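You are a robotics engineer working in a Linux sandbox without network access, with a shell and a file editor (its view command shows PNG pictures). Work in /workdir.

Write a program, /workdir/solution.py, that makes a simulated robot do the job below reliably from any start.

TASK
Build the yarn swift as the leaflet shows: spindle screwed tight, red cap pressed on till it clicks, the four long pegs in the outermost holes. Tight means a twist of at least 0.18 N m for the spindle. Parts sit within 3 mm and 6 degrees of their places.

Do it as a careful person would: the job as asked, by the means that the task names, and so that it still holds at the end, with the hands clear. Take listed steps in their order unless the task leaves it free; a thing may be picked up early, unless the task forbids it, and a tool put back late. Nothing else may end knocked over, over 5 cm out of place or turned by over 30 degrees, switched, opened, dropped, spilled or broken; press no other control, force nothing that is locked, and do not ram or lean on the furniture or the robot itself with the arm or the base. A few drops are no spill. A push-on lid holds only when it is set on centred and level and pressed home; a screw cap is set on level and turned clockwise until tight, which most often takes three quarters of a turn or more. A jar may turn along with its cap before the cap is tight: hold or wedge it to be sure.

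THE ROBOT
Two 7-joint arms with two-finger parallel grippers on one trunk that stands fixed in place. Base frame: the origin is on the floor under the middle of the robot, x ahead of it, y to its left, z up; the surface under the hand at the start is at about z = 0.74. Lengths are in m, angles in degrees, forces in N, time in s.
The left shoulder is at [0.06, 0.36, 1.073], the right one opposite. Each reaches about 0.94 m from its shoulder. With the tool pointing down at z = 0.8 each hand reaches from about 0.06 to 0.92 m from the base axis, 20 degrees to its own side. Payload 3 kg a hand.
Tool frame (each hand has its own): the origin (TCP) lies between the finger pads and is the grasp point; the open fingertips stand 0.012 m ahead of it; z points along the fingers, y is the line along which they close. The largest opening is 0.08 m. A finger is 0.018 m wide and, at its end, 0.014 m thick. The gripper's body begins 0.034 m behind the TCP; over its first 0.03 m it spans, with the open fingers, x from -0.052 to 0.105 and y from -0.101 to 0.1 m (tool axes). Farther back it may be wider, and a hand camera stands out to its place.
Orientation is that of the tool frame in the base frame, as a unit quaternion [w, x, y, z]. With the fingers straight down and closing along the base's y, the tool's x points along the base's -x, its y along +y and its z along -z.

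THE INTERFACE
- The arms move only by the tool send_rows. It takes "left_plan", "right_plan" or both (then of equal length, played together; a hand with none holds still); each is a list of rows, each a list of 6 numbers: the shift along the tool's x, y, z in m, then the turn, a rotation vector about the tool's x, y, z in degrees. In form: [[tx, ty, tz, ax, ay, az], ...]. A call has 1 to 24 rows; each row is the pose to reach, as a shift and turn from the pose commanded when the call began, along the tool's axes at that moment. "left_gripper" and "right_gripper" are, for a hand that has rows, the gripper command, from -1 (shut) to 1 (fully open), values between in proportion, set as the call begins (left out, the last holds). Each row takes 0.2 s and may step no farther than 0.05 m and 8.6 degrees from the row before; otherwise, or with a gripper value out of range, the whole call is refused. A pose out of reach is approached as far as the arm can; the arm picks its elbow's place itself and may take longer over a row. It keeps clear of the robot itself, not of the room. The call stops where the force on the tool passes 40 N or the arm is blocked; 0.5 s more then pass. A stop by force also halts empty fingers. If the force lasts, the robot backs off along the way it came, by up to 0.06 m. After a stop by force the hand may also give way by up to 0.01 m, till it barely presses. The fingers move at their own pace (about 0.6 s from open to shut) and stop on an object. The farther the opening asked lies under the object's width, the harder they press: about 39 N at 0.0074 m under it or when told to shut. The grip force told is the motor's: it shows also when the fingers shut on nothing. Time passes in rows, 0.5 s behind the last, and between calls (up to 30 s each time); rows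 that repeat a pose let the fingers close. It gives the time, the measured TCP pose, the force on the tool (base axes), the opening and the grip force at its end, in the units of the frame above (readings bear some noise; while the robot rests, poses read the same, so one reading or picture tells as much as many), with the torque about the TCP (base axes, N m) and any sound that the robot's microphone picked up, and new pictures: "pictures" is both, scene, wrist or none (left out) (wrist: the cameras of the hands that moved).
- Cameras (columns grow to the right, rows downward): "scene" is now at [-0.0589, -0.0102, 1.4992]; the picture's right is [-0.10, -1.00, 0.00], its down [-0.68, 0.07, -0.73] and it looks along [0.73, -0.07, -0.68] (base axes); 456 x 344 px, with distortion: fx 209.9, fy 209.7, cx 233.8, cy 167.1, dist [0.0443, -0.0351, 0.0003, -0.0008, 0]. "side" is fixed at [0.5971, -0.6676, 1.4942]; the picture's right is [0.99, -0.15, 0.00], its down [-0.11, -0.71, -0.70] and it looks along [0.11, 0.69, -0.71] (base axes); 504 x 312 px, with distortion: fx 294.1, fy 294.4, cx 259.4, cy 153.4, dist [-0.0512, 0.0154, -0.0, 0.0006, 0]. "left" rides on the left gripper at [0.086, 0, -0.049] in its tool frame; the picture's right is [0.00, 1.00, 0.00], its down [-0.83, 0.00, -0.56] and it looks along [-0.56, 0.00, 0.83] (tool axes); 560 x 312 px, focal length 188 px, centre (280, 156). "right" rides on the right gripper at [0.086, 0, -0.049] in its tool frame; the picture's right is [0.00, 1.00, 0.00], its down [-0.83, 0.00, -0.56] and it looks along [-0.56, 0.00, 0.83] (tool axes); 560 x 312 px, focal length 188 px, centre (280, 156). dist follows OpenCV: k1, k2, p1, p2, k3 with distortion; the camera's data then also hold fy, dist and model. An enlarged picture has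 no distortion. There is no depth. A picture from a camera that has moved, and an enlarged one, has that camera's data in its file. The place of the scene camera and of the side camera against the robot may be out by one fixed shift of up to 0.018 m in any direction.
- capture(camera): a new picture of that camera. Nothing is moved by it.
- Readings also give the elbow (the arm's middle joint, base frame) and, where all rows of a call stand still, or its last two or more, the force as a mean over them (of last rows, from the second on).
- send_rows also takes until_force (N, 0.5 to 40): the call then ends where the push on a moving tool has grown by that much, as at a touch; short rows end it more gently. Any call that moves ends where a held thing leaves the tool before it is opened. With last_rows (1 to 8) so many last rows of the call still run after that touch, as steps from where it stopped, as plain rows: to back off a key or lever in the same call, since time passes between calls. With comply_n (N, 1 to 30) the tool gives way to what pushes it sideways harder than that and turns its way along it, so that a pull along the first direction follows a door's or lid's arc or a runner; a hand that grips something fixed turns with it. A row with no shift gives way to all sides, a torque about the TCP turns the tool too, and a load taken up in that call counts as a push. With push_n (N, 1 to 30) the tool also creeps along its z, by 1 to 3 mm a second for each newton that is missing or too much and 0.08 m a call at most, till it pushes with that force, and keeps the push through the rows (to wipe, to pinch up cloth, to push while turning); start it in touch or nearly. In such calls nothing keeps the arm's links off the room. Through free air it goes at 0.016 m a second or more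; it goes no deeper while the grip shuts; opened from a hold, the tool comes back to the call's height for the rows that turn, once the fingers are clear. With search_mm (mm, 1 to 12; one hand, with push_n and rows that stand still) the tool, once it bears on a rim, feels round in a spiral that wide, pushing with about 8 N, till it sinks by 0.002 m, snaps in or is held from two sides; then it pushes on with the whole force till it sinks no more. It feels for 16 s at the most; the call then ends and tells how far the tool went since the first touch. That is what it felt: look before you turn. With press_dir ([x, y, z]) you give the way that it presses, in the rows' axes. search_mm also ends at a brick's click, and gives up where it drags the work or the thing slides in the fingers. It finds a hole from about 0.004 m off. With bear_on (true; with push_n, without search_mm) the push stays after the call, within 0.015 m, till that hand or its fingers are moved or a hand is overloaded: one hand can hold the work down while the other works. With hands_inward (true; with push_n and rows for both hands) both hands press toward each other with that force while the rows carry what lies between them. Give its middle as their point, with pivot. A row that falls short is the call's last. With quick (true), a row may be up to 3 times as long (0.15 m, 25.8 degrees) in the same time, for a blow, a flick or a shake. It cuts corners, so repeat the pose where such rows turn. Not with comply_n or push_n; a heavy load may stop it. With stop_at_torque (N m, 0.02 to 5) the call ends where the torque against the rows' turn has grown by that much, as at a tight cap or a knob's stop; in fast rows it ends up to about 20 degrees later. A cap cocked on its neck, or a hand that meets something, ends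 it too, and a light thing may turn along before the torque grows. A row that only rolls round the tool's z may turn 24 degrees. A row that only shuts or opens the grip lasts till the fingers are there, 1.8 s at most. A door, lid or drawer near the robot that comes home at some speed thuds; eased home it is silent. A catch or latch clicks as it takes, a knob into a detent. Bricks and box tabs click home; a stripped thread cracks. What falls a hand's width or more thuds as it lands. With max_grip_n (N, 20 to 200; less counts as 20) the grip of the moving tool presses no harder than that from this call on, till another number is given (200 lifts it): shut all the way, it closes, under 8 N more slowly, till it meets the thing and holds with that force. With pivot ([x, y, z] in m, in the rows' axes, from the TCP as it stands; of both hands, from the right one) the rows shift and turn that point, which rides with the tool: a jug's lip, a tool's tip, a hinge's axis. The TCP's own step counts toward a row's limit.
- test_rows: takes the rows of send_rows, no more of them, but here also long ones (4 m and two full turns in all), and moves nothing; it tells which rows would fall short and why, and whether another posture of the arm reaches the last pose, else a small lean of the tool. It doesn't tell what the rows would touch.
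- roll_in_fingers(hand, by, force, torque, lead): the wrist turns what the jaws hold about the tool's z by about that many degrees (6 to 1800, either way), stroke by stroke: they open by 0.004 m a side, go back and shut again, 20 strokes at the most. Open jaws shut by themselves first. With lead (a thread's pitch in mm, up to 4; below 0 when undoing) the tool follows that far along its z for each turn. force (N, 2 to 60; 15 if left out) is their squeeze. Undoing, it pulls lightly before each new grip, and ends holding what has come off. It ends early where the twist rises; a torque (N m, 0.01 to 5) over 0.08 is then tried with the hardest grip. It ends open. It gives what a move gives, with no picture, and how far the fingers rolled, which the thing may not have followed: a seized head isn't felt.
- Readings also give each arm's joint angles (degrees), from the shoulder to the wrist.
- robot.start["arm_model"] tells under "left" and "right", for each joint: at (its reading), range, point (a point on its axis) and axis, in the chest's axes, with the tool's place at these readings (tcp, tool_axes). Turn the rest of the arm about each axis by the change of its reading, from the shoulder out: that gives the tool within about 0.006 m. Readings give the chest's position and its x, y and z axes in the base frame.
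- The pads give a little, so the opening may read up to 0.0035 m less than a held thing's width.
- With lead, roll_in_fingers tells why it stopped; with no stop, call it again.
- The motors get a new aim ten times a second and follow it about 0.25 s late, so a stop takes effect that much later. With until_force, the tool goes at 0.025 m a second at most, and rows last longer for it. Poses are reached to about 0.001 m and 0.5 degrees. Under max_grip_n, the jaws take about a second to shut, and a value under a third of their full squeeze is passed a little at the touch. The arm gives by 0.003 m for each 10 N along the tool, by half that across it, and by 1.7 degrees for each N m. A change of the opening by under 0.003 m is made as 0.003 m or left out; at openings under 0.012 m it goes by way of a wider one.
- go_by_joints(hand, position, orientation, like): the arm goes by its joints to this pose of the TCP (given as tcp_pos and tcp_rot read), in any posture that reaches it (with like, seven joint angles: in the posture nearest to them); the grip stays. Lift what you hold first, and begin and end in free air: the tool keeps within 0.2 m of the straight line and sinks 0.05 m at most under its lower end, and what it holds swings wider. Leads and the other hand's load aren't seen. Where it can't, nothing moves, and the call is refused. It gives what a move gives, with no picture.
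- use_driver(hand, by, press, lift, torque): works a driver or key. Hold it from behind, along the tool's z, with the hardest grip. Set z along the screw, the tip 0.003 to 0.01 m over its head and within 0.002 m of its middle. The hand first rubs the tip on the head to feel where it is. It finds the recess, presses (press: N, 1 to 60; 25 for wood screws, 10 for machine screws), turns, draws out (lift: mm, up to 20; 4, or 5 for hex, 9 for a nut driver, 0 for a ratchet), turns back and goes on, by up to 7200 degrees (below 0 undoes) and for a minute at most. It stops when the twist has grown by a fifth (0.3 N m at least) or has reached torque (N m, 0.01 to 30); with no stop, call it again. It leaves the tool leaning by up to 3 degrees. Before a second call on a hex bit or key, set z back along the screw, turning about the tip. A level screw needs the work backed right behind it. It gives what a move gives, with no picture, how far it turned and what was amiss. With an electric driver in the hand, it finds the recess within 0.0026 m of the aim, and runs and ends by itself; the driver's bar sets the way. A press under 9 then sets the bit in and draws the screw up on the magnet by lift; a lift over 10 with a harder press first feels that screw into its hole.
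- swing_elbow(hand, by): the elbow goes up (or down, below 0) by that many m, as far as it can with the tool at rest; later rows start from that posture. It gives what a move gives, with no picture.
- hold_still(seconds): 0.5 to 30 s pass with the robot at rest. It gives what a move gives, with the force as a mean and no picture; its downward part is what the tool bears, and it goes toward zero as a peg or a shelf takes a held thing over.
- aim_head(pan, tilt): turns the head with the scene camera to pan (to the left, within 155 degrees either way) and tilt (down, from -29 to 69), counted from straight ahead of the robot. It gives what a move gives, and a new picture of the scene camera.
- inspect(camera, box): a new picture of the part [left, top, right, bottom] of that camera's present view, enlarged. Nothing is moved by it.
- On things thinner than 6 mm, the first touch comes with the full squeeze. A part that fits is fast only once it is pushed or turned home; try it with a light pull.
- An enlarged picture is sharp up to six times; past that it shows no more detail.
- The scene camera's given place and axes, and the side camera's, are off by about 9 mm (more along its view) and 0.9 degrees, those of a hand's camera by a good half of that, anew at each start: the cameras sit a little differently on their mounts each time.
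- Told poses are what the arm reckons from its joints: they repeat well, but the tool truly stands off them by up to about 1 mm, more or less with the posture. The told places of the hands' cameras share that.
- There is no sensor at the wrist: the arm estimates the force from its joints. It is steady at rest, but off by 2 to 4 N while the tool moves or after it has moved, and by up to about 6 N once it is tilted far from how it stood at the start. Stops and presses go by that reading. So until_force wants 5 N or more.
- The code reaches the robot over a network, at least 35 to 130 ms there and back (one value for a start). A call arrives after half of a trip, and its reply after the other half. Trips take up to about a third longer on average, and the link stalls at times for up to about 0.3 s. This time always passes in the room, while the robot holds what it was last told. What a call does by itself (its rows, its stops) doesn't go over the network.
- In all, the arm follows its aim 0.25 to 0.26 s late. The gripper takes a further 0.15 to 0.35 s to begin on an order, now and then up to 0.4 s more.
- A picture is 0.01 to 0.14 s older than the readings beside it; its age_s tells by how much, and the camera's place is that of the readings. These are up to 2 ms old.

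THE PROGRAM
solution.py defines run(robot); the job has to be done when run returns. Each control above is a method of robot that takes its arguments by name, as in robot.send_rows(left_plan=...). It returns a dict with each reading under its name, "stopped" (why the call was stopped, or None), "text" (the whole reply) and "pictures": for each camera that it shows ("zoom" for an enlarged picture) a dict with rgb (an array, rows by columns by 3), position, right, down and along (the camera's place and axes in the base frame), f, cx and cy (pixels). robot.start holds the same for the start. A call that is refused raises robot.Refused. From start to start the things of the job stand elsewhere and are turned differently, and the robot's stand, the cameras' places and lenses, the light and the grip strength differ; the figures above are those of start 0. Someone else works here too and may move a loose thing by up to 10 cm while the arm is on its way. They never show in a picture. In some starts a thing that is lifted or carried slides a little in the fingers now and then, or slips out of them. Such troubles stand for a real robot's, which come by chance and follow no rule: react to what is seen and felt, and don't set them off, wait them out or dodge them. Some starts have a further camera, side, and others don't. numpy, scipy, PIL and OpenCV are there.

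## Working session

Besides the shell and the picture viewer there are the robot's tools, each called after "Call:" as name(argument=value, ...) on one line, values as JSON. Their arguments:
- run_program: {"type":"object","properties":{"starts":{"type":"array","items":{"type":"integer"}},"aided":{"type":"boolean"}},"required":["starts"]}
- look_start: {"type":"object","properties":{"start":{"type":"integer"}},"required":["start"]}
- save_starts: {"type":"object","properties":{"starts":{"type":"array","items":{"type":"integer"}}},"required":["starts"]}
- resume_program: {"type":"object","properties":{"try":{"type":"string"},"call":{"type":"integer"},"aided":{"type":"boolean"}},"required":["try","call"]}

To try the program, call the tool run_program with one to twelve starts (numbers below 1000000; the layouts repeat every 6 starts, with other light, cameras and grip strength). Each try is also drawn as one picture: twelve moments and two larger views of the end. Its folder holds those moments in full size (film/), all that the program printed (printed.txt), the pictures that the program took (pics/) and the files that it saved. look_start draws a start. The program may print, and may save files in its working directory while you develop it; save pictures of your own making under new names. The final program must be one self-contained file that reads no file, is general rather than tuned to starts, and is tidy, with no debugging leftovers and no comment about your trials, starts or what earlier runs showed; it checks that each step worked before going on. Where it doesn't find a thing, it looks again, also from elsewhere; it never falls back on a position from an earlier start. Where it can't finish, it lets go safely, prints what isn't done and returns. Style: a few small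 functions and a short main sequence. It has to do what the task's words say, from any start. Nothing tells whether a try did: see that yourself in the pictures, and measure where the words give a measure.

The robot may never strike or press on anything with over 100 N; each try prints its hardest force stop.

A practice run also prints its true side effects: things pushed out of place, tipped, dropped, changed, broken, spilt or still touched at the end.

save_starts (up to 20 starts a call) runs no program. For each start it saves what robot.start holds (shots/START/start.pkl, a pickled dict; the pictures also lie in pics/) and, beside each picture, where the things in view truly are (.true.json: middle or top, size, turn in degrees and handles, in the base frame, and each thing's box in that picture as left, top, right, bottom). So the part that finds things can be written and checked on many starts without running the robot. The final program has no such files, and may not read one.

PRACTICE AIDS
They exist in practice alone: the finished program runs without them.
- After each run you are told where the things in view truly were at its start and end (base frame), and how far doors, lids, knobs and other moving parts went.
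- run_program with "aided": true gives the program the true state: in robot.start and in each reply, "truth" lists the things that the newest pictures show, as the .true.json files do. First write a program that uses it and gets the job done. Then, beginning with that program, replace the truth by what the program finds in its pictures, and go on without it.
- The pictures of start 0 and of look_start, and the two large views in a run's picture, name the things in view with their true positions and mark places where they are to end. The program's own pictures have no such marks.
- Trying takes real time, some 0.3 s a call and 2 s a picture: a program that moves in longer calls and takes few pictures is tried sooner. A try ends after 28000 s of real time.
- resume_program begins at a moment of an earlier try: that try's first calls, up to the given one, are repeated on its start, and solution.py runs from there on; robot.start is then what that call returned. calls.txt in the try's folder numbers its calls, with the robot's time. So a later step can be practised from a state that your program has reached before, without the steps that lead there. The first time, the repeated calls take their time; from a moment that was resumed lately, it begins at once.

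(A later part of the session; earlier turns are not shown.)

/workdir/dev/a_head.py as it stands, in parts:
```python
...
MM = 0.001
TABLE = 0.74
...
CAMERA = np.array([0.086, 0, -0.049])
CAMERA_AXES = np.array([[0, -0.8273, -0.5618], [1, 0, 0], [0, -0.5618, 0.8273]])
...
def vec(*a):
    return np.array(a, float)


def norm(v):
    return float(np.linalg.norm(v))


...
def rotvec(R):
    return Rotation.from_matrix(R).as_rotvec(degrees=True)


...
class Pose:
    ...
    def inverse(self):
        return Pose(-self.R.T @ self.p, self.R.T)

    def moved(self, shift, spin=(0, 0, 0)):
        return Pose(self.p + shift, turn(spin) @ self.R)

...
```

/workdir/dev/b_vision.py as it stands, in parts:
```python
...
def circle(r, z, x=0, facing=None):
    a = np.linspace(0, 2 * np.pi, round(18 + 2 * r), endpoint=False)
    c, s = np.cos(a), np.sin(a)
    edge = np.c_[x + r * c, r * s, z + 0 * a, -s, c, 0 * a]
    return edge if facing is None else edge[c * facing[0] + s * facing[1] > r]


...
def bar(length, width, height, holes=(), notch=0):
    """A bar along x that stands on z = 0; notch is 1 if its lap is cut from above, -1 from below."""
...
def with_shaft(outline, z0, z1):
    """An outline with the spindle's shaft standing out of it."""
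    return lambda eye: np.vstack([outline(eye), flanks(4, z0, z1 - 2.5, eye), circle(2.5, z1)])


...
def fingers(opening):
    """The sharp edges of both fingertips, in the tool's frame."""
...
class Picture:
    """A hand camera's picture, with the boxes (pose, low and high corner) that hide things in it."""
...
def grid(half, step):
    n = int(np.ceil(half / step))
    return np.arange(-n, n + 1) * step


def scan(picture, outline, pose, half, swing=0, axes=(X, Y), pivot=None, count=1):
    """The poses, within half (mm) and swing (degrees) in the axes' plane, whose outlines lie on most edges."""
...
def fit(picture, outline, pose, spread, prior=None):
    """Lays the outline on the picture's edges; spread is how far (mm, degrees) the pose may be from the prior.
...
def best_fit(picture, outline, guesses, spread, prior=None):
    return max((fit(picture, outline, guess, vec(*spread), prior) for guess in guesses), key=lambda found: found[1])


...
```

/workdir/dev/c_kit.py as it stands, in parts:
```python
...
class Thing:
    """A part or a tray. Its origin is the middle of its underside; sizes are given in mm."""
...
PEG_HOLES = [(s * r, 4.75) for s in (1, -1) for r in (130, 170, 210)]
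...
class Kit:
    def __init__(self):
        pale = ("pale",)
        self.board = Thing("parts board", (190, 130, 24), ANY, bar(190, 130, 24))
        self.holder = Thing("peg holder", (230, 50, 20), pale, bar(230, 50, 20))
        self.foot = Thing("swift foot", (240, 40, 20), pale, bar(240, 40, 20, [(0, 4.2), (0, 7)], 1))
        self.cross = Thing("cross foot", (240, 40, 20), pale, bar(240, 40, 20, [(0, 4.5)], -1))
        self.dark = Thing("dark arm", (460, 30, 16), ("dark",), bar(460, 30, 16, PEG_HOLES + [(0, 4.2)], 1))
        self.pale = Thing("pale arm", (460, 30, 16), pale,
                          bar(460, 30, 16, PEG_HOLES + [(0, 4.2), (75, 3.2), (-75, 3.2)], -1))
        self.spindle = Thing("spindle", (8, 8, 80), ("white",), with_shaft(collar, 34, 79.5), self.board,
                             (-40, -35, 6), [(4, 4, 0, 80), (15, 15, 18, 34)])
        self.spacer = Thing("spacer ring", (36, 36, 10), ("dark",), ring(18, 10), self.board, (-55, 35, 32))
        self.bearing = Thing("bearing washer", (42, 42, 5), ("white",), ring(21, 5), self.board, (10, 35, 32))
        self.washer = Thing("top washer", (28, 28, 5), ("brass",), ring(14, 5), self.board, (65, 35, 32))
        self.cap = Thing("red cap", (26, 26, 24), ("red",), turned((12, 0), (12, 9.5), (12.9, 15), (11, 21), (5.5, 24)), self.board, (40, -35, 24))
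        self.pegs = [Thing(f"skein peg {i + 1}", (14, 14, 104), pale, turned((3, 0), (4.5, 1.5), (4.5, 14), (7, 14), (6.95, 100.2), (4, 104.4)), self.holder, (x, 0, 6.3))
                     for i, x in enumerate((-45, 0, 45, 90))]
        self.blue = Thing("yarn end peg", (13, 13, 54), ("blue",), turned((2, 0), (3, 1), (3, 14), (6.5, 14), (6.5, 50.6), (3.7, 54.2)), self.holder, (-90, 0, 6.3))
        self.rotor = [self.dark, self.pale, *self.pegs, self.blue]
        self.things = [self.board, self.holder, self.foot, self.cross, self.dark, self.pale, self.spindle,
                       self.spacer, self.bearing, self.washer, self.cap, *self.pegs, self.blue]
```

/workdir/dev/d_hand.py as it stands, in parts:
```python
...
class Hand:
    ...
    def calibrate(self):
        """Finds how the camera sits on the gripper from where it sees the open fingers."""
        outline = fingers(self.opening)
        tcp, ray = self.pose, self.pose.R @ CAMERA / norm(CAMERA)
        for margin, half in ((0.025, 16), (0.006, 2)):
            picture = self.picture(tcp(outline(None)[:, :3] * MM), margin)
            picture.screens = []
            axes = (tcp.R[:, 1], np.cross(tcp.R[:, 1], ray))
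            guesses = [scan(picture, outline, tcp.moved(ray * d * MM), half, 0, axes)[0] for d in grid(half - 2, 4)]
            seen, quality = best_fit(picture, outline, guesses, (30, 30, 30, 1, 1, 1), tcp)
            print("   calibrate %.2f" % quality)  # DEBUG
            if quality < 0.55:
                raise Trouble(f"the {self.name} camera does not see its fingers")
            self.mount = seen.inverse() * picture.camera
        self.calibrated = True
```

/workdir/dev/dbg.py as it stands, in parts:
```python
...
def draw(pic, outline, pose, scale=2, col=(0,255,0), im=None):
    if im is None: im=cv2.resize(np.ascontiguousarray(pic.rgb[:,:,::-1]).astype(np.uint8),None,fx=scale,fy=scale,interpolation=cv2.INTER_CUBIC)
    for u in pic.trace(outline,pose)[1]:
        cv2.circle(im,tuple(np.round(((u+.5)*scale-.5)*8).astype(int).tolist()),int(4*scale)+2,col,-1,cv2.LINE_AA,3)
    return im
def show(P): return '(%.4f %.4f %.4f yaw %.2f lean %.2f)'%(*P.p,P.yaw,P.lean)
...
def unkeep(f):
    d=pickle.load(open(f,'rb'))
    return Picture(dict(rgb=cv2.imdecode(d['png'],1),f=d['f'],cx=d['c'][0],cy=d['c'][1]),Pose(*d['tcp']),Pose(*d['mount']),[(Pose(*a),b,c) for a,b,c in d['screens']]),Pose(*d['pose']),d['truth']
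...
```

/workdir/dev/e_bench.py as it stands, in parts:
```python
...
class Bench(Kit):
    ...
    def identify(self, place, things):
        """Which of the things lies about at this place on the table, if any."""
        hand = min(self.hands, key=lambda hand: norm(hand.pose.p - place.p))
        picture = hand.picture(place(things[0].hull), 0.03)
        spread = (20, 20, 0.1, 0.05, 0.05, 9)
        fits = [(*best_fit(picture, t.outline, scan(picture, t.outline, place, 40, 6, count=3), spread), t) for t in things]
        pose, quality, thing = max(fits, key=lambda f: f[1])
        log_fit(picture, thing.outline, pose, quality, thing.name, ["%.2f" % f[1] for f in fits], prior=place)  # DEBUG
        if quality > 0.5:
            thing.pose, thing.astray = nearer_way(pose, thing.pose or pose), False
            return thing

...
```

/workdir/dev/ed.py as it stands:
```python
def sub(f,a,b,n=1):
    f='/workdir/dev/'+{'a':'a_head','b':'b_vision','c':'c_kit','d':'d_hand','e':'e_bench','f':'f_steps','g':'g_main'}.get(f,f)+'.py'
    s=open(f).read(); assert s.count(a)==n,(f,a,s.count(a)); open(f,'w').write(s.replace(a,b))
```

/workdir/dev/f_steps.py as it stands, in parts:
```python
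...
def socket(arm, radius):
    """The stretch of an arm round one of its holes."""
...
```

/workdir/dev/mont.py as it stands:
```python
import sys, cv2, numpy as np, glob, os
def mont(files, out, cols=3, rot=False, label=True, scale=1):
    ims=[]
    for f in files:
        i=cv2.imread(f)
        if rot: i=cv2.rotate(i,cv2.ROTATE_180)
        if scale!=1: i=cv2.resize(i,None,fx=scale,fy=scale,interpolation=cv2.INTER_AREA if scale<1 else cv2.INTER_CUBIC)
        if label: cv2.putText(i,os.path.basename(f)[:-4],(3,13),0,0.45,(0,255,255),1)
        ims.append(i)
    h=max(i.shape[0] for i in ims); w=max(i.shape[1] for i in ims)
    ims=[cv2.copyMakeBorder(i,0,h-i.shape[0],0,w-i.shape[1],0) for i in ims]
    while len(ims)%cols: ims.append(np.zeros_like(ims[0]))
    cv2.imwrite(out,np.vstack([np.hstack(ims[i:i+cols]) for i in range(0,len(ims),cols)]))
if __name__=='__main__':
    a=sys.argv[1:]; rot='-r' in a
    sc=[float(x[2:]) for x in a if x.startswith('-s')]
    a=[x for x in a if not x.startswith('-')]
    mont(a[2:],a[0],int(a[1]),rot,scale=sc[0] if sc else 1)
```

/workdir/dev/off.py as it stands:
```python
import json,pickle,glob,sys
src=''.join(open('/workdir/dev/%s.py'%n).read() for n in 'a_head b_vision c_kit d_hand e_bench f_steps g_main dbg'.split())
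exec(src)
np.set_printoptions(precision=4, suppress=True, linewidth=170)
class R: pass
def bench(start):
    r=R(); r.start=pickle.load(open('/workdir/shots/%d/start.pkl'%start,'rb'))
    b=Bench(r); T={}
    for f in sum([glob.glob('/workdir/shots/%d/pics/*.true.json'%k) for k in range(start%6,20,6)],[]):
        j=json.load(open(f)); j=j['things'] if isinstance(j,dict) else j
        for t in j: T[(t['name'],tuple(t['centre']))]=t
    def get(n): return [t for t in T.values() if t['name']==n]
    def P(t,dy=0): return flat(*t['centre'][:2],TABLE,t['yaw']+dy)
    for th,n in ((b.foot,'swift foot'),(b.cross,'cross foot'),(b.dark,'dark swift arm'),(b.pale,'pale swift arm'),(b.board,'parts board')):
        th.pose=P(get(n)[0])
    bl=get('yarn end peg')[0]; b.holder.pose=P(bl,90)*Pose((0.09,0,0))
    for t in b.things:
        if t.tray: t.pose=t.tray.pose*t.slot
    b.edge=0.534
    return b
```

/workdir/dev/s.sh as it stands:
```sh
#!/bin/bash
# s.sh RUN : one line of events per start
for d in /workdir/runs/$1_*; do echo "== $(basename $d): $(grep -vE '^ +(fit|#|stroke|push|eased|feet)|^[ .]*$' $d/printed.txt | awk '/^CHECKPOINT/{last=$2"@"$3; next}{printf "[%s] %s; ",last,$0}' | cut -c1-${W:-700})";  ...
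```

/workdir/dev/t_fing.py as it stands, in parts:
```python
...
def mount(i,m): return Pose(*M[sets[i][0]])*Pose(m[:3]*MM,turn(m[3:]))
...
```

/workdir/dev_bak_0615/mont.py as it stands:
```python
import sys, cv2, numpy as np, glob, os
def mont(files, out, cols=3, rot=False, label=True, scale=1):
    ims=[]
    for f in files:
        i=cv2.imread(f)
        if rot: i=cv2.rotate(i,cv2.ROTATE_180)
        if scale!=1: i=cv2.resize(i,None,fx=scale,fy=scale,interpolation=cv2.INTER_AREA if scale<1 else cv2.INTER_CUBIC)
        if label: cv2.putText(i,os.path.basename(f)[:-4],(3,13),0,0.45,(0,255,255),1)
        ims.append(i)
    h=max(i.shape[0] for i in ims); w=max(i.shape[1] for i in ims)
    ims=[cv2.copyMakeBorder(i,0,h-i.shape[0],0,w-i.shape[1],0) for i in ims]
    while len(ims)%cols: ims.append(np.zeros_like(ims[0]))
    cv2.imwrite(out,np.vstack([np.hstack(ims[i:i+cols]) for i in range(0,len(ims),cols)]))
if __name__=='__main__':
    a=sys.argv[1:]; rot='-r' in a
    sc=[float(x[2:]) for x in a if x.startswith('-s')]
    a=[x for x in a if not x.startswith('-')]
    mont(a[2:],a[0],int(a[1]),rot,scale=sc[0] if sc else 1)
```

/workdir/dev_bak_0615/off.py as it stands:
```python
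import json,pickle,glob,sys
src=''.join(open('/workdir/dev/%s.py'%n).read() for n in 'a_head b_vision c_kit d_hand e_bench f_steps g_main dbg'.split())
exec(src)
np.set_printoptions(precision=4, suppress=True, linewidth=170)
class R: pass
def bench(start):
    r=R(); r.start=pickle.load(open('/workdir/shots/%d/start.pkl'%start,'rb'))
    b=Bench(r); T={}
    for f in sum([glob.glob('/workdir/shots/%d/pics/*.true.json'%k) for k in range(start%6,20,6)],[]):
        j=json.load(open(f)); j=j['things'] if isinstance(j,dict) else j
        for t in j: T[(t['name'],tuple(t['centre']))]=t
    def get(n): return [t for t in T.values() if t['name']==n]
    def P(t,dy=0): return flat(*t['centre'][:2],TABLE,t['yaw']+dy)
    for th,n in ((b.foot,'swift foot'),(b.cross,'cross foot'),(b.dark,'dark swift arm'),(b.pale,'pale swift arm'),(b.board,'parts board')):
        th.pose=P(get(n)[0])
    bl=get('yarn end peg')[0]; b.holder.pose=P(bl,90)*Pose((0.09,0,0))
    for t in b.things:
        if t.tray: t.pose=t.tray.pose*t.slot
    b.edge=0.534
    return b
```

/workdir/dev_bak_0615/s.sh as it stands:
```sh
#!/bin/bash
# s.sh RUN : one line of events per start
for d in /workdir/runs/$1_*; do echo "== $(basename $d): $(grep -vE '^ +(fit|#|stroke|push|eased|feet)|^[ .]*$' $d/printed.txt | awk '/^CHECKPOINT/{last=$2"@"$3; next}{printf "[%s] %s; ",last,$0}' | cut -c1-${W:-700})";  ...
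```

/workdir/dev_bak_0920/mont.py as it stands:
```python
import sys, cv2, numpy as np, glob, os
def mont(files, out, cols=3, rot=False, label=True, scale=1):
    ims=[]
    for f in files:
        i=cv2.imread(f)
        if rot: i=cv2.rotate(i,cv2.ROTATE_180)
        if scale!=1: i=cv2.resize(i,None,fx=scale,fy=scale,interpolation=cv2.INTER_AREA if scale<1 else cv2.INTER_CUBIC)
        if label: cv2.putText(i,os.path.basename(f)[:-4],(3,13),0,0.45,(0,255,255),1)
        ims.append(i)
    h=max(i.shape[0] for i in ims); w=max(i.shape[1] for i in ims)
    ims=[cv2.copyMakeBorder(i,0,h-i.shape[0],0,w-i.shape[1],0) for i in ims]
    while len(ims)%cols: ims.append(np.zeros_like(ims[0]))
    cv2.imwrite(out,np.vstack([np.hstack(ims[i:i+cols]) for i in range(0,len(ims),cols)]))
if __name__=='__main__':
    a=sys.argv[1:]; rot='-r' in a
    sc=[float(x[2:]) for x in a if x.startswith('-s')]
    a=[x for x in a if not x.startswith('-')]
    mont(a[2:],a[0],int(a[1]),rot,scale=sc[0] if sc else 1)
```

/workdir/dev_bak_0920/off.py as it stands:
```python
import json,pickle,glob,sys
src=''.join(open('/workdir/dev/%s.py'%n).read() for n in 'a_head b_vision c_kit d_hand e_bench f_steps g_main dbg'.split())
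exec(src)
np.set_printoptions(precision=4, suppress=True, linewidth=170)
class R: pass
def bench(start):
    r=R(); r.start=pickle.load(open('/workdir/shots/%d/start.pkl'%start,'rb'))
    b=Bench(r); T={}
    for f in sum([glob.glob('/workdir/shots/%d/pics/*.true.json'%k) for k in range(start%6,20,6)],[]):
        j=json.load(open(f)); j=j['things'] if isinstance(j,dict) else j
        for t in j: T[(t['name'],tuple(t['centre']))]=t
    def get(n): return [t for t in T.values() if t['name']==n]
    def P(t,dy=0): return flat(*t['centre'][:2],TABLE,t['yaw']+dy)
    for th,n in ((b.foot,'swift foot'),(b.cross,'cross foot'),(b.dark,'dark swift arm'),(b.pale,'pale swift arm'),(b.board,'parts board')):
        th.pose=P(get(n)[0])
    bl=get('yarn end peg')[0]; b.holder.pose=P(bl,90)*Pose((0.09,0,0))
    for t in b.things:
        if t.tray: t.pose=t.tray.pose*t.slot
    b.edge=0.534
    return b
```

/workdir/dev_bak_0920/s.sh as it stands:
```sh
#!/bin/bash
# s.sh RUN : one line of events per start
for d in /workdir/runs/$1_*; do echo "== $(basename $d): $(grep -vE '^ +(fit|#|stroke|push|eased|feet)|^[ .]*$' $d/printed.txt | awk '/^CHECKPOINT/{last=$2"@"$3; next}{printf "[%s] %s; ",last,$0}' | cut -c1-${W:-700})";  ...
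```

Call:
run_program(starts=[6,7], aided=true)

```text
start 6: the program ran to its end; ended at 1418 s after 871 calls; force stops 0; side effects: none; picture: runs/050_start6/film.png
truly, at the start (base frame, m): swift foot middle [0.806, -0.067, 0.75], turned -117.0 degrees; cross foot middle [0.804, 0.177, 0.75], turned 2.0 degrees; spacer ring middle [0.867, -0.288, 0.777], turned -92.0 degrees; bearing washer middle [0.865, -0.353, 0.774], turned -92.0 degrees; top washer middle [0.864, -0.408, 0.774], turned -92.0 degrees; dark swift arm middle [0.678, -0.097, 0.748], turned -90.0 degrees; pale swift arm middle [0.594, -0.103, 0.748], turned -88.0 degrees; skein peg middle [0.757, 0.283, 0.798], turned -87.0 degrees; skein peg middle [0.802, 0.285, 0.798], turned -87.0 degrees; skein peg middle [0.847, 0.287, 0.798], turned -87.0 degrees; skein peg middle [0.892, 0.289, 0.798], turned -87.0 degrees; yarn end peg middle [0.712, 0.281, 0.773], turned -87.0 degrees; spindle middle [0.796, -0.301, 0.786], turned -92.0 degrees; spindle cap middle [0.794, -0.381, 0.776], turned -92.0 degrees; peg holder middle [0.802, 0.285, 0.75], turned -87.0 degrees
truly, at the end (base frame, m): swift foot middle [0.682, -0.02, 0.75], turned -106.0 degrees; cross foot middle [0.682, -0.02, 0.75], turned -16.0 degrees; spacer ring middle [0.681, -0.02, 0.781], turned -92.0 degrees; bearing washer middle [0.682, -0.02, 0.788], turned -29.0 degrees; top washer middle [0.682, -0.02, 0.809], turned 93.0 degrees; dark swift arm middle [0.682, -0.02, 0.799], turned 118.0 degrees; pale swift arm middle [0.682, -0.02, 0.799], turned -151.0 degrees; skein peg middle [0.782, -0.204, 0.845], turned -140.0 degrees; skein peg middle [0.497, -0.121, 0.845], turned 132.0 degrees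; skein peg middle [0.582, 0.164, 0.845], turned 36.0 degrees; skein peg middle [0.865, 0.081, 0.845], turned -53.0 degrees; yarn end peg middle [0.746, 0.016, 0.82], turned -72.0 degrees; spindle middle [0.682, -0.02, 0.782], turned -106.0 degrees; spindle cap middle [0.682, -0.02, 0.825], turned -90.0 degrees; parts board middle [0.83, -0.342, 0.758], turned -92.0 degrees; peg holder middle [0.802, 0.285, 0.75], turned -87.0 degrees
n peg 4 q=0.84 (0.6834 0.1895 0.7927 yaw 100.00 lean 0.40) true [0.684, 0.189] bot 0.793 yaw 8.0 tilt 1
CHECKPOINT peg3 793
  fit 112 skein peg 2 q=0.80 (0.6800 -0.2319 0.7927 yaw -79.16 lean 0.68) true [0.68, -0.23] bot 0.793 yaw -167.0 tilt 1
  fit 113 yarn end peg q=0.75 (0.7120 0.2805 0.7457 yaw 2.15 lean 0.22) true [0.712, 0.281] bot 0.746 yaw -87.0 tilt 0
  fit 114 held yarn end peg q=0.75 (0.6849 0.0268 0.8368 yaw 80.09 lean 1.30) true [0.685, 0.027] bot 0.837 yaw -10.0 tilt 0
  fit 115 held yarn end peg q=0.83 (0.6841 0.0271 0.8170 yaw 80.09 lean 0.25) true [0.684, 0.027] bot 0.817 yaw -10.0 tilt 1
  fit 116 hole in the pale arm q=0.47 (0.6824 0.0547 0.7903 yaw 89.27 lean 0.12) 
   push 19:0 17:0 14:1 12:4 11:4 9:5 7:5 5:4 3:5 1:4 -0:8 -0:13 0:16 -0:20
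  fit 117 yarn end peg q=0.74 (0.6802 0.0517 0.7934 yaw 80.00 lean 0.62) true [0.681, 0.053] bot 0.793 yaw -10.0 tilt 3
CHECKPOINT blue 858
CHECKPOINT cap2 858
  fit 118 dark arm q=0.95 (0.6822 -0.0201 0.7904 yaw 1.33 lean 0.08) true [0.682, -0.021] bot 0.791 yaw -179.0 tilt 0
  fit 119 dark arm q=0.88 (0.6826 -0.0203 0.7906 yaw -61.27 lean 0.09) true [0.682, -0.02] bot 0.791 yaw 118.0 tilt 0
CHECKPOINT finish 869
ALL DONE
                                                                                                                                                                                                                                                                                                                                                                                                                                                                                                                                                                                                                                                                                                                                                                                                                                                                                                                                                                                                                                                                                                                                                                                                                                                                                                                                                    .

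start 7: the program ran to its end; ended at 1268 s after 814 calls; force stops 0; side effects: none; picture: runs/050_start7/film.png
truly, at the start (base frame, m): swift foot middle [0.769, -0.037, 0.75], turned -95.0 degrees; cross foot middle [0.809, 0.166, 0.75], turned -3.0 degrees; spacer ring middle [0.865, -0.287, 0.777], turned -89.0 degrees; bearing washer middle [0.866, -0.352, 0.774], turned -89.0 degrees; top washer middle [0.867, -0.407, 0.774], turned -89.0 degrees; dark swift arm middle [0.681, -0.121, 0.748], turned -96.0 degrees; pale swift arm middle [0.571, -0.049, 0.748], turned -89.0 degrees; skein peg middle [0.721, 0.277, 0.798], turned -61.0 degrees; skein peg middle [0.76, 0.299, 0.798], turned -61.0 degrees; skein peg middle [0.8, 0.321, 0.798], turned -61.0 degrees; skein peg middle [0.839, 0.343, 0.798], turned -61.0 degrees; yarn end peg middle [0.682, 0.255, 0.773], turned -61.0 degrees; spindle middle [0.795, -0.303, 0.786], turned -89.0 degrees; spindle cap middle [0.797, -0.383, 0.776], turned -89.0 degrees; peg holder middle [0.76, 0.299, 0.75], turned -61.0 degrees
truly, at the end (base frame, m): swift foot middle [0.686, -0.016, 0.75], turned -105.0 degrees; cross foot middle [0.686, -0.016, 0.75], turned -15.0 degrees; spacer ring middle [0.685, -0.016, 0.781], turned -80.0 degrees; bearing washer middle [0.685, -0.016, 0.788], turned 9.0 degrees; top washer middle [0.685, -0.016, 0.809], turned 97.0 degrees; dark swift arm middle [0.685, -0.016, 0.799], turned 119.0 degrees; pale swift arm middle [0.685, -0.016, 0.799], turned -151.0 degrees; skein peg middle [0.786, -0.2, 0.845], turned -114.0 degrees; skein peg middle [0.502, -0.118, 0.845], turned 149.0 degrees; skein peg middle [0.586, 0.168, 0.845], turned 60.0 degrees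; skein peg middle [0.868, 0.086, 0.845], turned -27.0 degrees; yarn end peg middle [0.75, 0.021, 0.82], turned -4.0 degrees; spindle middle [0.686, -0.016, 0.782], turned -105.0 degrees; spindle cap middle [0.686, -0.016, 0.825], turned -86.0 degrees; peg holder middle [0.761, 0.298, 0.75], turned -61.0 degrees; parts board middle [0.831, -0.342, 0.758], turned -89.0 degrees
8 skein peg 4 q=0.72 (0.6864 0.1923 0.7936 yaw 120.00 lean 0.71) true [0.687, 0.193] bot 0.793 yaw 33.0 tilt 1
CHECKPOINT peg3 740
  fit 89 skein peg 2 q=0.69 (0.6842 -0.2262 0.7936 yaw -57.71 lean 0.99) true [0.684, -0.226] bot 0.793 yaw -151.0 tilt 1
  fit 90 yarn end peg q=0.69 (0.6820 0.2548 0.7460 yaw 29.09 lean 0.38) true [0.682, 0.255] bot 0.746 yaw -61.0 tilt 0
  fit 91 held yarn end peg q=0.85 (0.6897 0.0320 0.8383 yaw 150.07 lean 2.00) true [0.69, 0.032] bot 0.838 yaw 59.0 tilt 1
  fit 92 held yarn end peg q=0.83 (0.6899 0.0313 0.8171 yaw 149.72 lean 0.32) true [0.69, 0.03] bot 0.817 yaw 58.0 tilt 2
  fit 93 hole in the pale arm q=0.47 (0.6872 0.0596 0.7911 yaw 88.50 lean 0.21) 
   push 20:0 17:1 14:0 13:2 12:6 11:8 10:10 7:10 4:9 2:10 0:11 -0:14 -0:19
  fit 94 yarn end peg q=0.74 (0.6848 0.0595 0.7931 yaw 150.04 lean 3.08) true [0.685, 0.058] bot 0.793 yaw 58.0 tilt 3
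CHECKPOINT blue 801
CHECKPOINT cap2 801
  fit 95 dark arm q=0.95 (0.6859 -0.0155 0.7906 yaw 0.51 lean 0.11) true [0.686, -0.016] bot 0.791 yaw -180.0 tilt 0
  fit 96 dark arm q=0.73 (0.6858 -0.0154 0.7906 yaw -61.14 lean 0.01) true [0.685, -0.016] bot 0.791 yaw 119.0 tilt 0
CHECKPOINT finish 813
ALL DONE
                                                                                                                                                                                                                                                                                                                                                                                                                                                                                                                                                                                                                                                                                                                                                                                                                                                                                                                                                                                                                                                                                                                                                                                                                                                                                                                                                    .
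```

```bash
cd /workdir; dev/s.sh 050; for s in 6 7; do echo "-- $s"; grep -E "fit .* q=0\.[0-6]" runs/050_start$s/printed.txt | cut -c1-150; grep -E "calibrate|feet turned|#" runs/050_start$s/printed.txt | cut -c1-170; done
```

```text
== 050_start6: []    calibrate 0.50; [] clear the pale arm away: the right camera does not see its fingers; [trouble9@9]    calibrate 0.50; [trouble9@9] clear the pale arm away: the right camera does not see its fingers; [trouble13@13]    calibrate 0.96; [trouble13@13]    calibrate 0.94; [trouble13@13]    calibrate 0.98; [trouble13@13]    calibrate 0.98; [foot@72] cross foot: the cross foot slipped out of the fingers; [trouble93@93] cross foot: the cross foot is not seen where it should be; [finish@869] ALL DONE; 
== 050_start7: []    calibrate 0.97; []    calibrate 0.98; []    calibrate 0.98; []    calibrate 0.99; [finish@813] ALL DONE; 
-- 6
  fit 23 peg holder q=0.66 (0.8019 0.2856 0.7400 yaw 2.44 lean 0.01) true [0.802, 0.285] bot 0.740 yaw -87.0 tilt 0 ['0.66', '0.45']
  fit 24 cross foot q=0.40 (0.6587 0.0492 0.7400 yaw -0.49 lean 0.00) true [0.671, 0.052] bot 0.750 yaw 0.0 tilt 0 ['0.40']
  fit 25 cross foot q=0.52 (0.6749 0.0491 0.7400 yaw -0.51 lean 0.00) true [0.671, 0.052] bot 0.750 yaw 0.0 tilt 0 ['0.52']
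  fit 27 cross foot q=0.27 (0.6669 0.0528 0.7400 yaw 0.87 lean 0.08) true [0.671, 0.052] bot 0.750 yaw 0.0 tilt 0
  fit 32 cross foot q=0.46 (0.6738 0.0457 0.7400 yaw -0.48 lean 0.02) true [0.671, 0.052] bot 0.750 yaw 0.0 tilt 0 ['0.46']
  fit 33 cross foot q=0.42 (0.6684 0.0456 0.7400 yaw -0.48 lean 0.02) true [0.671, 0.052] bot 0.750 yaw 0.0 tilt 0 ['0.42']
  fit 34 cross foot q=0.29 (0.9701 0.7199 0.7400 yaw 179.93 lean 0.00) true [0.671, 0.052] bot 0.750 yaw 0.0 tilt 0 ['0.29']
  fit 44 held spindle q=0.65 (0.6509 -0.0245 0.7699 yaw -90.08 lean 0.29) true [0.65, -0.024] bot 0.769 yaw -88.0 tilt 1
  fit 49 spindle q=0.67 (0.6810 -0.0215 0.7424 yaw 0.00 lean 0.32) true [0.681, -0.021] bot 0.742 yaw -106.0 tilt 0
  fit 53 spindle q=0.66 (0.6811 -0.0213 0.7422 yaw 0.00 lean 0.26) true [0.681, -0.021] bot 0.742 yaw -106.0 tilt 0
  fit 66 held pale arm q=0.41 (0.7105 -0.0727 0.8526 yaw -150.82 lean 0.93) true [0.711, -0.072] bot 0.821 yaw 29.0 tilt 6
  fit 88 dark arm q=0.68 (0.6820 -0.0206 0.7904 yaw 90.57 lean 0.12) true [0.682, -0.02] bot 0.791 yaw -90.0 tilt 0
  fit 104 dark arm q=0.68 (0.6823 -0.0209 0.7901 yaw -90.13 lean 0.05) true [0.682, -0.02] bot 0.791 yaw 90.0 tilt 0
  fit 116 hole in the pale arm q=0.47 (0.6824 0.0547 0.7903 yaw 89.27 lean 0.12) 
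   calibrate 0.50
   calibrate 0.50
   calibrate 0.96
   calibrate 0.94
   calibrate 0.98
   calibrate 0.98
   feet turned 11.5 sunk 3.0 twist 0.39
   #507 t=888 r p=[ 0.6821 -0.0202  0.8269] F=[-5.7 -2.9 11.3] T=[-0.08, -0.26, 0.13] op=0.0244 {'push_n': 12} ['heard: snap']
-- 7
  fit 1 parts board q=0.65 (0.8322 -0.3432 0.7401 yaw 91.16 lean 0.09) true [0.831, -0.342] bot 0.740 yaw -89.0 tilt 0 ['0.65']
  fit 21 spindle q=0.68 (0.7956 -0.3025 0.7457 yaw -83.85 lean 0.11) true [0.795, -0.303] bot 0.746 yaw -89.0 tilt 0
  fit 24 cross foot q=0.64 (0.6837 -0.0202 0.7396 yaw 179.84 lean 0.03) true [0.684, -0.021] bot 0.740 yaw 0.0 tilt 0
  fit 27 spindle q=0.51 (0.6836 -0.0179 0.7411 yaw 0.00 lean 0.55) true [0.684, -0.017] bot 0.742 yaw -105.0 tilt 0
  fit 31 spindle q=0.64 (0.6840 -0.0171 0.7426 yaw 0.00 lean 0.25) true [0.684, -0.017] bot 0.742 yaw -105.0 tilt 0
  fit 48 top washer q=0.69 (0.8675 -0.4064 0.7720 yaw -88.90 lean 0.11) true [0.867, -0.407] bot 0.772 yaw -89.0 tilt 0
  fit 59 hole in the dark arm q=0.69 (0.6857 -0.2238 0.7905 yaw 90.09 lean 0.43) 
  fit 81 dark arm q=0.68 (0.6860 -0.0159 0.7903 yaw -89.41 lean 0.07) true [0.686, -0.015] bot 0.791 yaw 90.0 tilt 0
  fit 89 skein peg 2 q=0.69 (0.6842 -0.2262 0.7936 yaw -57.71 lean 0.99) true [0.684, -0.226] bot 0.793 yaw -151.0 tilt 1
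  fit 90 yarn end peg q=0.69 (0.6820 0.2548 0.7460 yaw 29.09 lean 0.38) true [0.682, 0.255] bot 0.746 yaw -61.0 tilt 0
  fit 93 hole in the pale arm q=0.47 (0.6872 0.0596 0.7911 yaw 88.50 lean 0.21) 
   calibrate 0.97
   calibrate 0.98
   calibrate 0.98
   calibrate 0.99
   feet turned 12.9 sunk 3.2 twist 0.37
   #451 t=759 r p=[ 0.6867 -0.014   0.8274] F=[-3.4 -3.2 12.5] T=[0.22, 0.33, 0.15] op=0.0241 {'push_n': 12} ['heard: snap']
```

```bash
cd /workdir && ls runs/050_start6/pics | head -12; python dev/mont.py pics/a.png 2 runs/050_start6/fit116.jpg runs/050_start7/fit093.jpg runs/050_start7/fit027.jpg runs/050_start6/fit025.jpg $(ls runs/050_start6/pics/*zoom.png | head -1) $(ls runs/050_start6/pics/*zoom.png | sed -n 3p)
```

```text
000_left.json
000_left.png
000_right.json
000_right.png
000_scene.json
000_scene.png
000_side.json
000_side.png
012_zoom.json
012_zoom.png
017_zoom.json
017_zoom.png
```

View /workdir/pics/a.png

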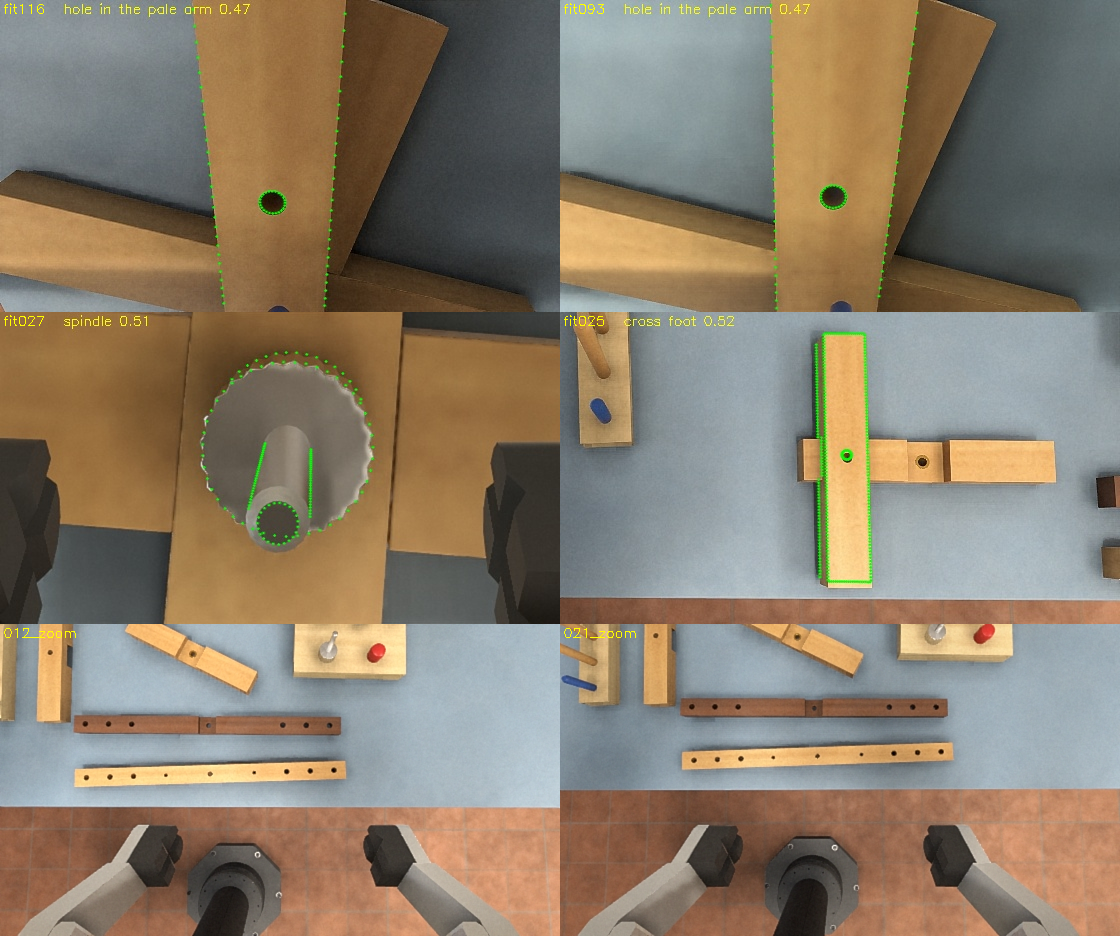

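```bash
cd /workdir && cat > dev/t_b.py <<'E'
exec(open('dev/off.py').read())
b=bench(0)
ims=[]
for n in ('012','017','021'):
    j=json.load(open('runs/050_start6/pics/%s_zoom.json'%n)); rgb=cv2.imread('runs/050_start6/pics/%s_zoom.png'%n)[:,:,::-1]
    cam=Pose(j['position'],np.array([j['right'],j['down'],j['along']]).T); mount=Pose(CAMERA,CAMERA_AXES); tcp=cam*mount.inverse()
    pic=Picture(dict(rgb=rgb,f=j['f'],cx=j['cx'],cy=j['cy']),tcp,mount); outline=fingers(0.0799); ray=tcp.R@CAMERA/norm(CAMERA); half=16
    axes=(tcp.R[:,1],np.cross(tcp.R[:,1],ray))
    gs=[scan(pic,outline,tcp.moved(ray*d*MM),half,0,axes)[0] for d in grid(half-2,4)]
    res=[fit(pic,outline,g,vec(30,30,30,1,1,1),tcp) for g in gs]
    print(n,j['f'],[('%.2f'%q,((tcp.inverse()*p).p/MM).round(0).tolist()) for p,q in res])
    p,q=max(res,key=lambda r:r[1]); ims.append(draw(pic,outline,p,2)[300:])
cv2.imwrite('pics/a.png',np.vstack(ims[:2]))
pic,pose,tr=unkeep('runs/050_start6/fit116.pkl')
for r in (3.0,3.2,3.3,3.4,3.5,3.6,3.75):
    arm=Thing('a',(460,30,16),(),bar(460,30,16,PEG_HOLES+[(0,4.2),(75,r),(-75,r)],-1)); arm.pose=pose*Pose(-X*0.075); h=socket(arm,75)
    out=[]
    for f in ('runs/050_start6/fit116.pkl','runs/050_start7/fit093.pkl'):
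        pic,pose,tr=unkeep(f); p,q=best_fit(pic,h.outline,scan(pic,h.outline,pose,12,4),(9,9,3,1,1,3)); out.append('%.2f %s'%(q,show(p)))
    print(r,out)
E
python dev/t_b.py
```

```text
012 217.9 [('0.36', [-9.0, -8.0, 20.0]), ('0.41', [-9.0, 7.0, 6.0]), ('0.46', [-6.0, -12.0, 5.0]), ('0.38', [-2.0, -8.0, 2.0]), ('0.49', [-1.0, -8.0, 1.0]), ('0.42', [4.0, -4.0, -2.0]), ('0.47', [7.0, -2.0, -3.0]), ('0.40', [10.0, 0.0, -6.0]), ('0.29', [13.0, 2.0, -7.0])]
017 217.9 [('0.31', [-14.0, -18.0, 9.0]), ('0.50', [-11.0, -15.0, 7.0]), ('0.30', [-6.0, -11.0, 4.0]), ('0.31', [-3.0, -10.0, 3.0]), ('0.48', [-1.0, -8.0, 1.0]), ('0.38', [4.0, -4.0, -2.0]), ('0.46', [7.0, -1.0, -4.0]), ('0.44', [11.0, 1.0, -6.0]), ('0.46', [13.0, 3.0, -8.0])]
021 217.9 [('0.37', [-14.0, 10.0, 9.0]), ('0.34', [-10.0, -15.0, 7.0]), ('0.35', [-6.0, -11.0, 4.0]), ('0.34', [-3.0, -9.0, 3.0]), ('0.50', [-1.0, -8.0, 1.0]), ('0.43', [4.0, -4.0, -2.0]), ('0.43', [7.0, -2.0, -3.0]), ('0.34', [11.0, 1.0, -6.0]), ('0.41', [14.0, 4.0, -8.0])]
3.0 ['0.47 (0.6824 0.0549 0.7903 yaw 89.28 lean 0.15)', '0.47 (0.6872 0.0589 0.7911 yaw 88.50 lean 0.15)']
3.2 ['0.47 (0.6824 0.0547 0.7903 yaw 89.27 lean 0.12)', '0.47 (0.6872 0.0596 0.7911 yaw 88.50 lean 0.21)']
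3.3 ['0.93 (0.6824 0.0545 0.7903 yaw 89.28 lean 0.13)', '0.93 (0.6872 0.0594 0.7911 yaw 88.50 lean 0.23)']
3.4 ['0.93 (0.6824 0.0544 0.7903 yaw 89.28 lean 0.11)', '0.93 (0.6872 0.0594 0.7911 yaw 88.51 lean 0.21)']
3.5 ['0.93 (0.6824 0.0544 0.7902 yaw 89.27 lean 0.07)', '0.93 (0.6872 0.0594 0.7910 yaw 88.51 lean 0.06)']
3.6 ['0.86 (0.6824 0.0543 0.7902 yaw 89.27 lean 0.06)', '0.73 (0.6872 0.0592 0.7910 yaw 88.50 lean 0.07)']
3.75 ['0.61 (0.6825 0.0549 0.7903 yaw 89.27 lean 0.27)', '0.66 (0.6872 0.0590 0.7911 yaw 88.50 lean 0.20)']
```

View /workdir/pics/a.png

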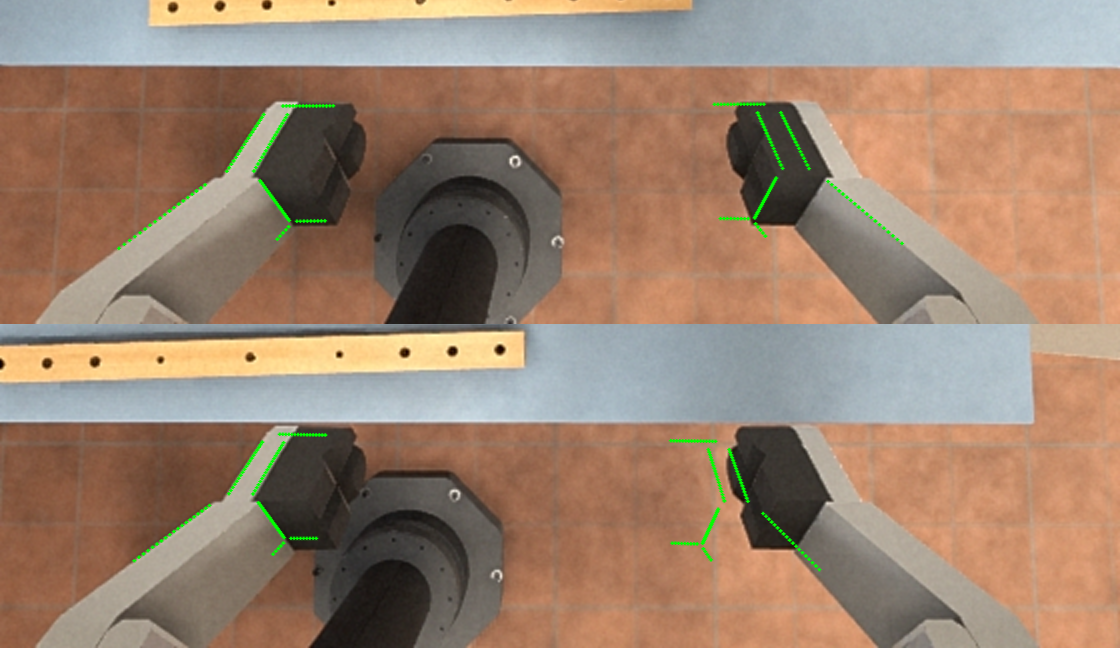

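```bash
cd /workdir && cat > dev/t_b.py <<'E'
exec(open('dev/off.py').read())
import glob
seen=set()
for f in sorted(glob.glob('runs/04[89]*/ck_p1.pkl')+glob.glob('runs/050*/ck_p1.pkl')+glob.glob('runs/04[0-7]*/ck_prep.pkl')):
    S=pickle.load(open(f,'rb')); k=f.split('_start')[1].split('/')[0]
    if k in seen and '050' not in f: continue
    seen.add(k)
    print(f[5:16],[ (((Pose(CAMERA,CAMERA_AXES)*Pose(*h[0]).inverse()).p/MM).round(1).tolist(), rotvec(h[0][1]@CAMERA_AXES.T).round(1).tolist()) for h in S['hands']])
E
python dev/t_b.py; head -8 runs/050_start6/joints.txt; grep -o '"opening[^,]*' runs/050_start6/pics/012_zoom.json; sed -n 1,14p runs/050_start6/calls.txt | cut -c1-200
```

```text
044_start10 [([-11.2, 4.8, 1.4], [-0.1, -0.3, 0.3]), ([-0.8, -3.7, -0.4], [0.2, 0.3, 0.1])]
044_start11 [([-0.8, -2.6, 1.0], [-0.4, 0.3, -0.4]), ([-5.8, 5.2, 1.1], [0.6, 0.1, 0.1])]
044_start6/ [([5.3, -2.9, -2.6], [-0.1, -0.8, -0.1]), ([5.1, -7.2, -5.3], [0.5, 0.1, 0.1])]
044_start7/ [([-3.6, -4.5, 8.3], [0.3, -0.0, -0.6]), ([1.4, 3.3, 4.9], [0.3, -0.0, 0.4])]
044_start8/ [([-0.7, -0.4, -1.9], [-0.1, -0.1, -0.2]), ([2.5, -3.8, -6.9], [0.2, 0.6, 0.6])]
044_start9/ [([0.4, 8.3, -4.8], [0.2, 0.6, 0.1]), ([0.7, -0.0, -1.9], [-0.2, -0.2, -0.2])]
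048_start12 [([-3.7, -1.2, 8.7], [-0.3, -0.6, -0.2]), ([1.7, 5.1, -0.2], [0.6, 0.0, 0.0])]
048_start13 [([2.8, 2.9, -6.9], [-0.3, 0.3, -0.6]), ([-3.9, -4.8, -4.3], [-0.0, 0.2, 0.2])]
048_start14 [([-2.7, 0.1, 1.7], [-0.2, -0.6, -0.0]), ([-9.8, -2.0, 8.7], [0.2, -0.2, 0.5])]
048_start15 [([-2.1, 7.3, -2.8], [-0.5, 0.2, -0.4]), ([4.8, -5.7, 4.2], [0.4, -0.2, 0.7])]
048_start16 [([4.1, 7.3, -2.9], [-0.1, 0.2, -0.6]), ([5.2, 0.3, -2.9], [0.2, 0.3, 0.6])]
050_start6/ [([5.3, -2.9, -2.6], [-0.1, -0.8, -0.1]), ([5.0, -7.1, -5.3], [0.4, 0.1, 0.0])]
050_start7/ [([-3.6, -4.5, 8.3], [0.3, 0.0, -0.5]), ([1.4, 3.4, 4.9], [0.3, -0.0, 0.4])]
1 r [-50.3, -20.6, 0.0, 144.1, 0.0, 56.5, -50.3] [ 0.3282 -0.6829  1.0482] -180
2 r [-23.7, -26.5, 16.7, 150.0, -14.5, 53.6, -90.1] [ 0.4495 -0.4514  1.0475] -90
3 r [-7.1, -11.7, 19.1, 147.8, -35.7, 7.3, -132.7] [ 0.5704 -0.2204  1.0496] -0
4 r [-9.2, -10.7, 20.5, 148.1, -38.9, 5.8, -130.3] [ 0.5692 -0.2204  1.0403] 0
5 l [16.2, 0.1, 6.7, 123.1, 0.0, 56.8, 22.9] [0.5551 0.1501 1.0403] 180
6 l [15.8, 3.7, 9.0, 118.0, -19.1, 67.8, -56.7] [0.5626 0.1849 1.0401] 90
7 l [11.9, -9.6, -1.3, 146.2, -51.6, 8.8, -120.4] [0.57   0.2199 1.0408] 0
8 l [12.3, -9.5, -1.7, 146.3, -50.4, 8.8, -121.8] [0.5698 0.2206 1.04  ] -0
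1 1.0 s send_rows
2 5.0 s send_rows
3 8.8 s send_rows
4 9.8 s send_rows
5 10.8 s send_rows
6 14.8 s send_rows
7 18.6 s send_rows
8 19.6 s send_rows
9 19.7 s inspect
10 22.9 s send_rows
11 24.7 s send_rows
12 26.7 s send_rows
13 26.8 s inspect
14 29.6 s send_rows
```

```bash
cd /workdir && python - <<'E'
exec(open('/workdir/dev/ed.py').read())
sub('d','for margin, half in ((0.025, 16), (0.006, 2)):','for margin, half in ((0.025, 18), (0.006, 2)):')
sub('d','grid(half - 2, 4)]','grid(half - 2, 2)]')
sub('c','(75, 3.2), (-75, 3.2)','(75, 3.4), (-75, 3.4)')
sub('e','''        if quality > 0.5:
            thing.pose, thing.astray''','''        if quality > 0.56:
            thing.pose, thing.astray''')
E
cat > dev/t_b.py <<'E'
exec(open('dev/off.py').read())
b=bench(0)
fs=[]
for r in ('050_start6','050_start7'):
    for l in open('runs/%s/printed.txt'%r):
        w=l.split()
        if w[:1]==['fit'] and 'spindle' in l[:25]: fs.append(('runs/%s/fit%03d.pkl'%(r,int(w[1])),'held' in l))
ims=[]
for f,held in fs:
    pic,pose,tr=unkeep(f); out=[]
    for r in (14.7,14.9,15.1):
      for low in (1,0):
        o=with_shaft(lambda eye: np.vstack([circle(r,34)]+[circle(r,18,facing=eye)]*low),34,79.5)
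        p,q=best_fit(pic,o,scan(pic,o,pose,6),(3,3,3,1,1,3)); out.append('%.2f z%.1f'%(q,(p.p[2]-TABLE)/MM))
        if r==14.7 and low: ims.append(draw(pic,o,p,1))
    print(f[5:],held,out)
ims+= [ims[0]*0]*(len(ims)%2)
cv2.imwrite('pics/a.png',np.vstack([np.hstack(ims[i:i+2]) for i in range(0,min(8,len(ims)),2)]))
E
python dev/t_b.py
```

```text
050_start6/fit042.pkl False ['0.77 z4.3', '0.69 z4.4', '0.45 z4.1', '0.47 z4.0', '0.42 z2.8', '0.42 z2.8']
050_start6/fit043.pkl True ['0.76 z52.4', '0.70 z52.5', '0.69 z52.0', '0.60 z51.9', '0.71 z51.0', '0.59 z51.7']
050_start6/fit044.pkl True ['0.72 z29.9', '0.73 z30.1', '0.75 z29.8', '0.77 z29.8', '0.71 z29.5', '0.75 z29.6']
050_start6/fit045.pkl True ['0.78 z29.9', '0.74 z29.8', '0.75 z30.0', '0.71 z29.9', '0.74 z29.8', '0.69 z30.1']
050_start6/fit049.pkl False ['0.67 z2.3', '0.63 z2.5', '0.59 z2.4', '0.55 z1.7', '0.62 z2.9', '0.62 z2.8']
050_start6/fit053.pkl False ['0.64 z2.2', '0.67 z2.0', '0.63 z2.5', '0.57 z2.1', '0.36 z5.3', '0.54 z2.3']
050_start7/fit021.pkl False ['0.70 z4.5', '0.73 z4.6', '0.47 z3.8', '0.52 z3.9', '0.47 z2.4', '0.47 z2.4']
050_start7/fit022.pkl True ['0.72 z50.4', '0.62 z50.2', '0.73 z50.0', '0.61 z50.1', '0.74 z50.1', '0.58 z50.3']
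050_start7/fit023.pkl True ['0.81 z29.7', '0.71 z29.6', '0.71 z29.3', '0.64 z29.6', '0.75 z29.2', '0.61 z29.9']
050_start7/fit027.pkl False ['0.55 z1.1', '0.56 z1.4', '0.49 z0.6', '0.43 z0.2', '0.53 z2.9', '0.46 z0.5']
050_start7/fit031.pkl False ['0.69 z3.0', '0.68 z3.1', '0.57 z1.9', '0.50 z2.0', '0.52 z3.9', '0.51 z2.1']
```

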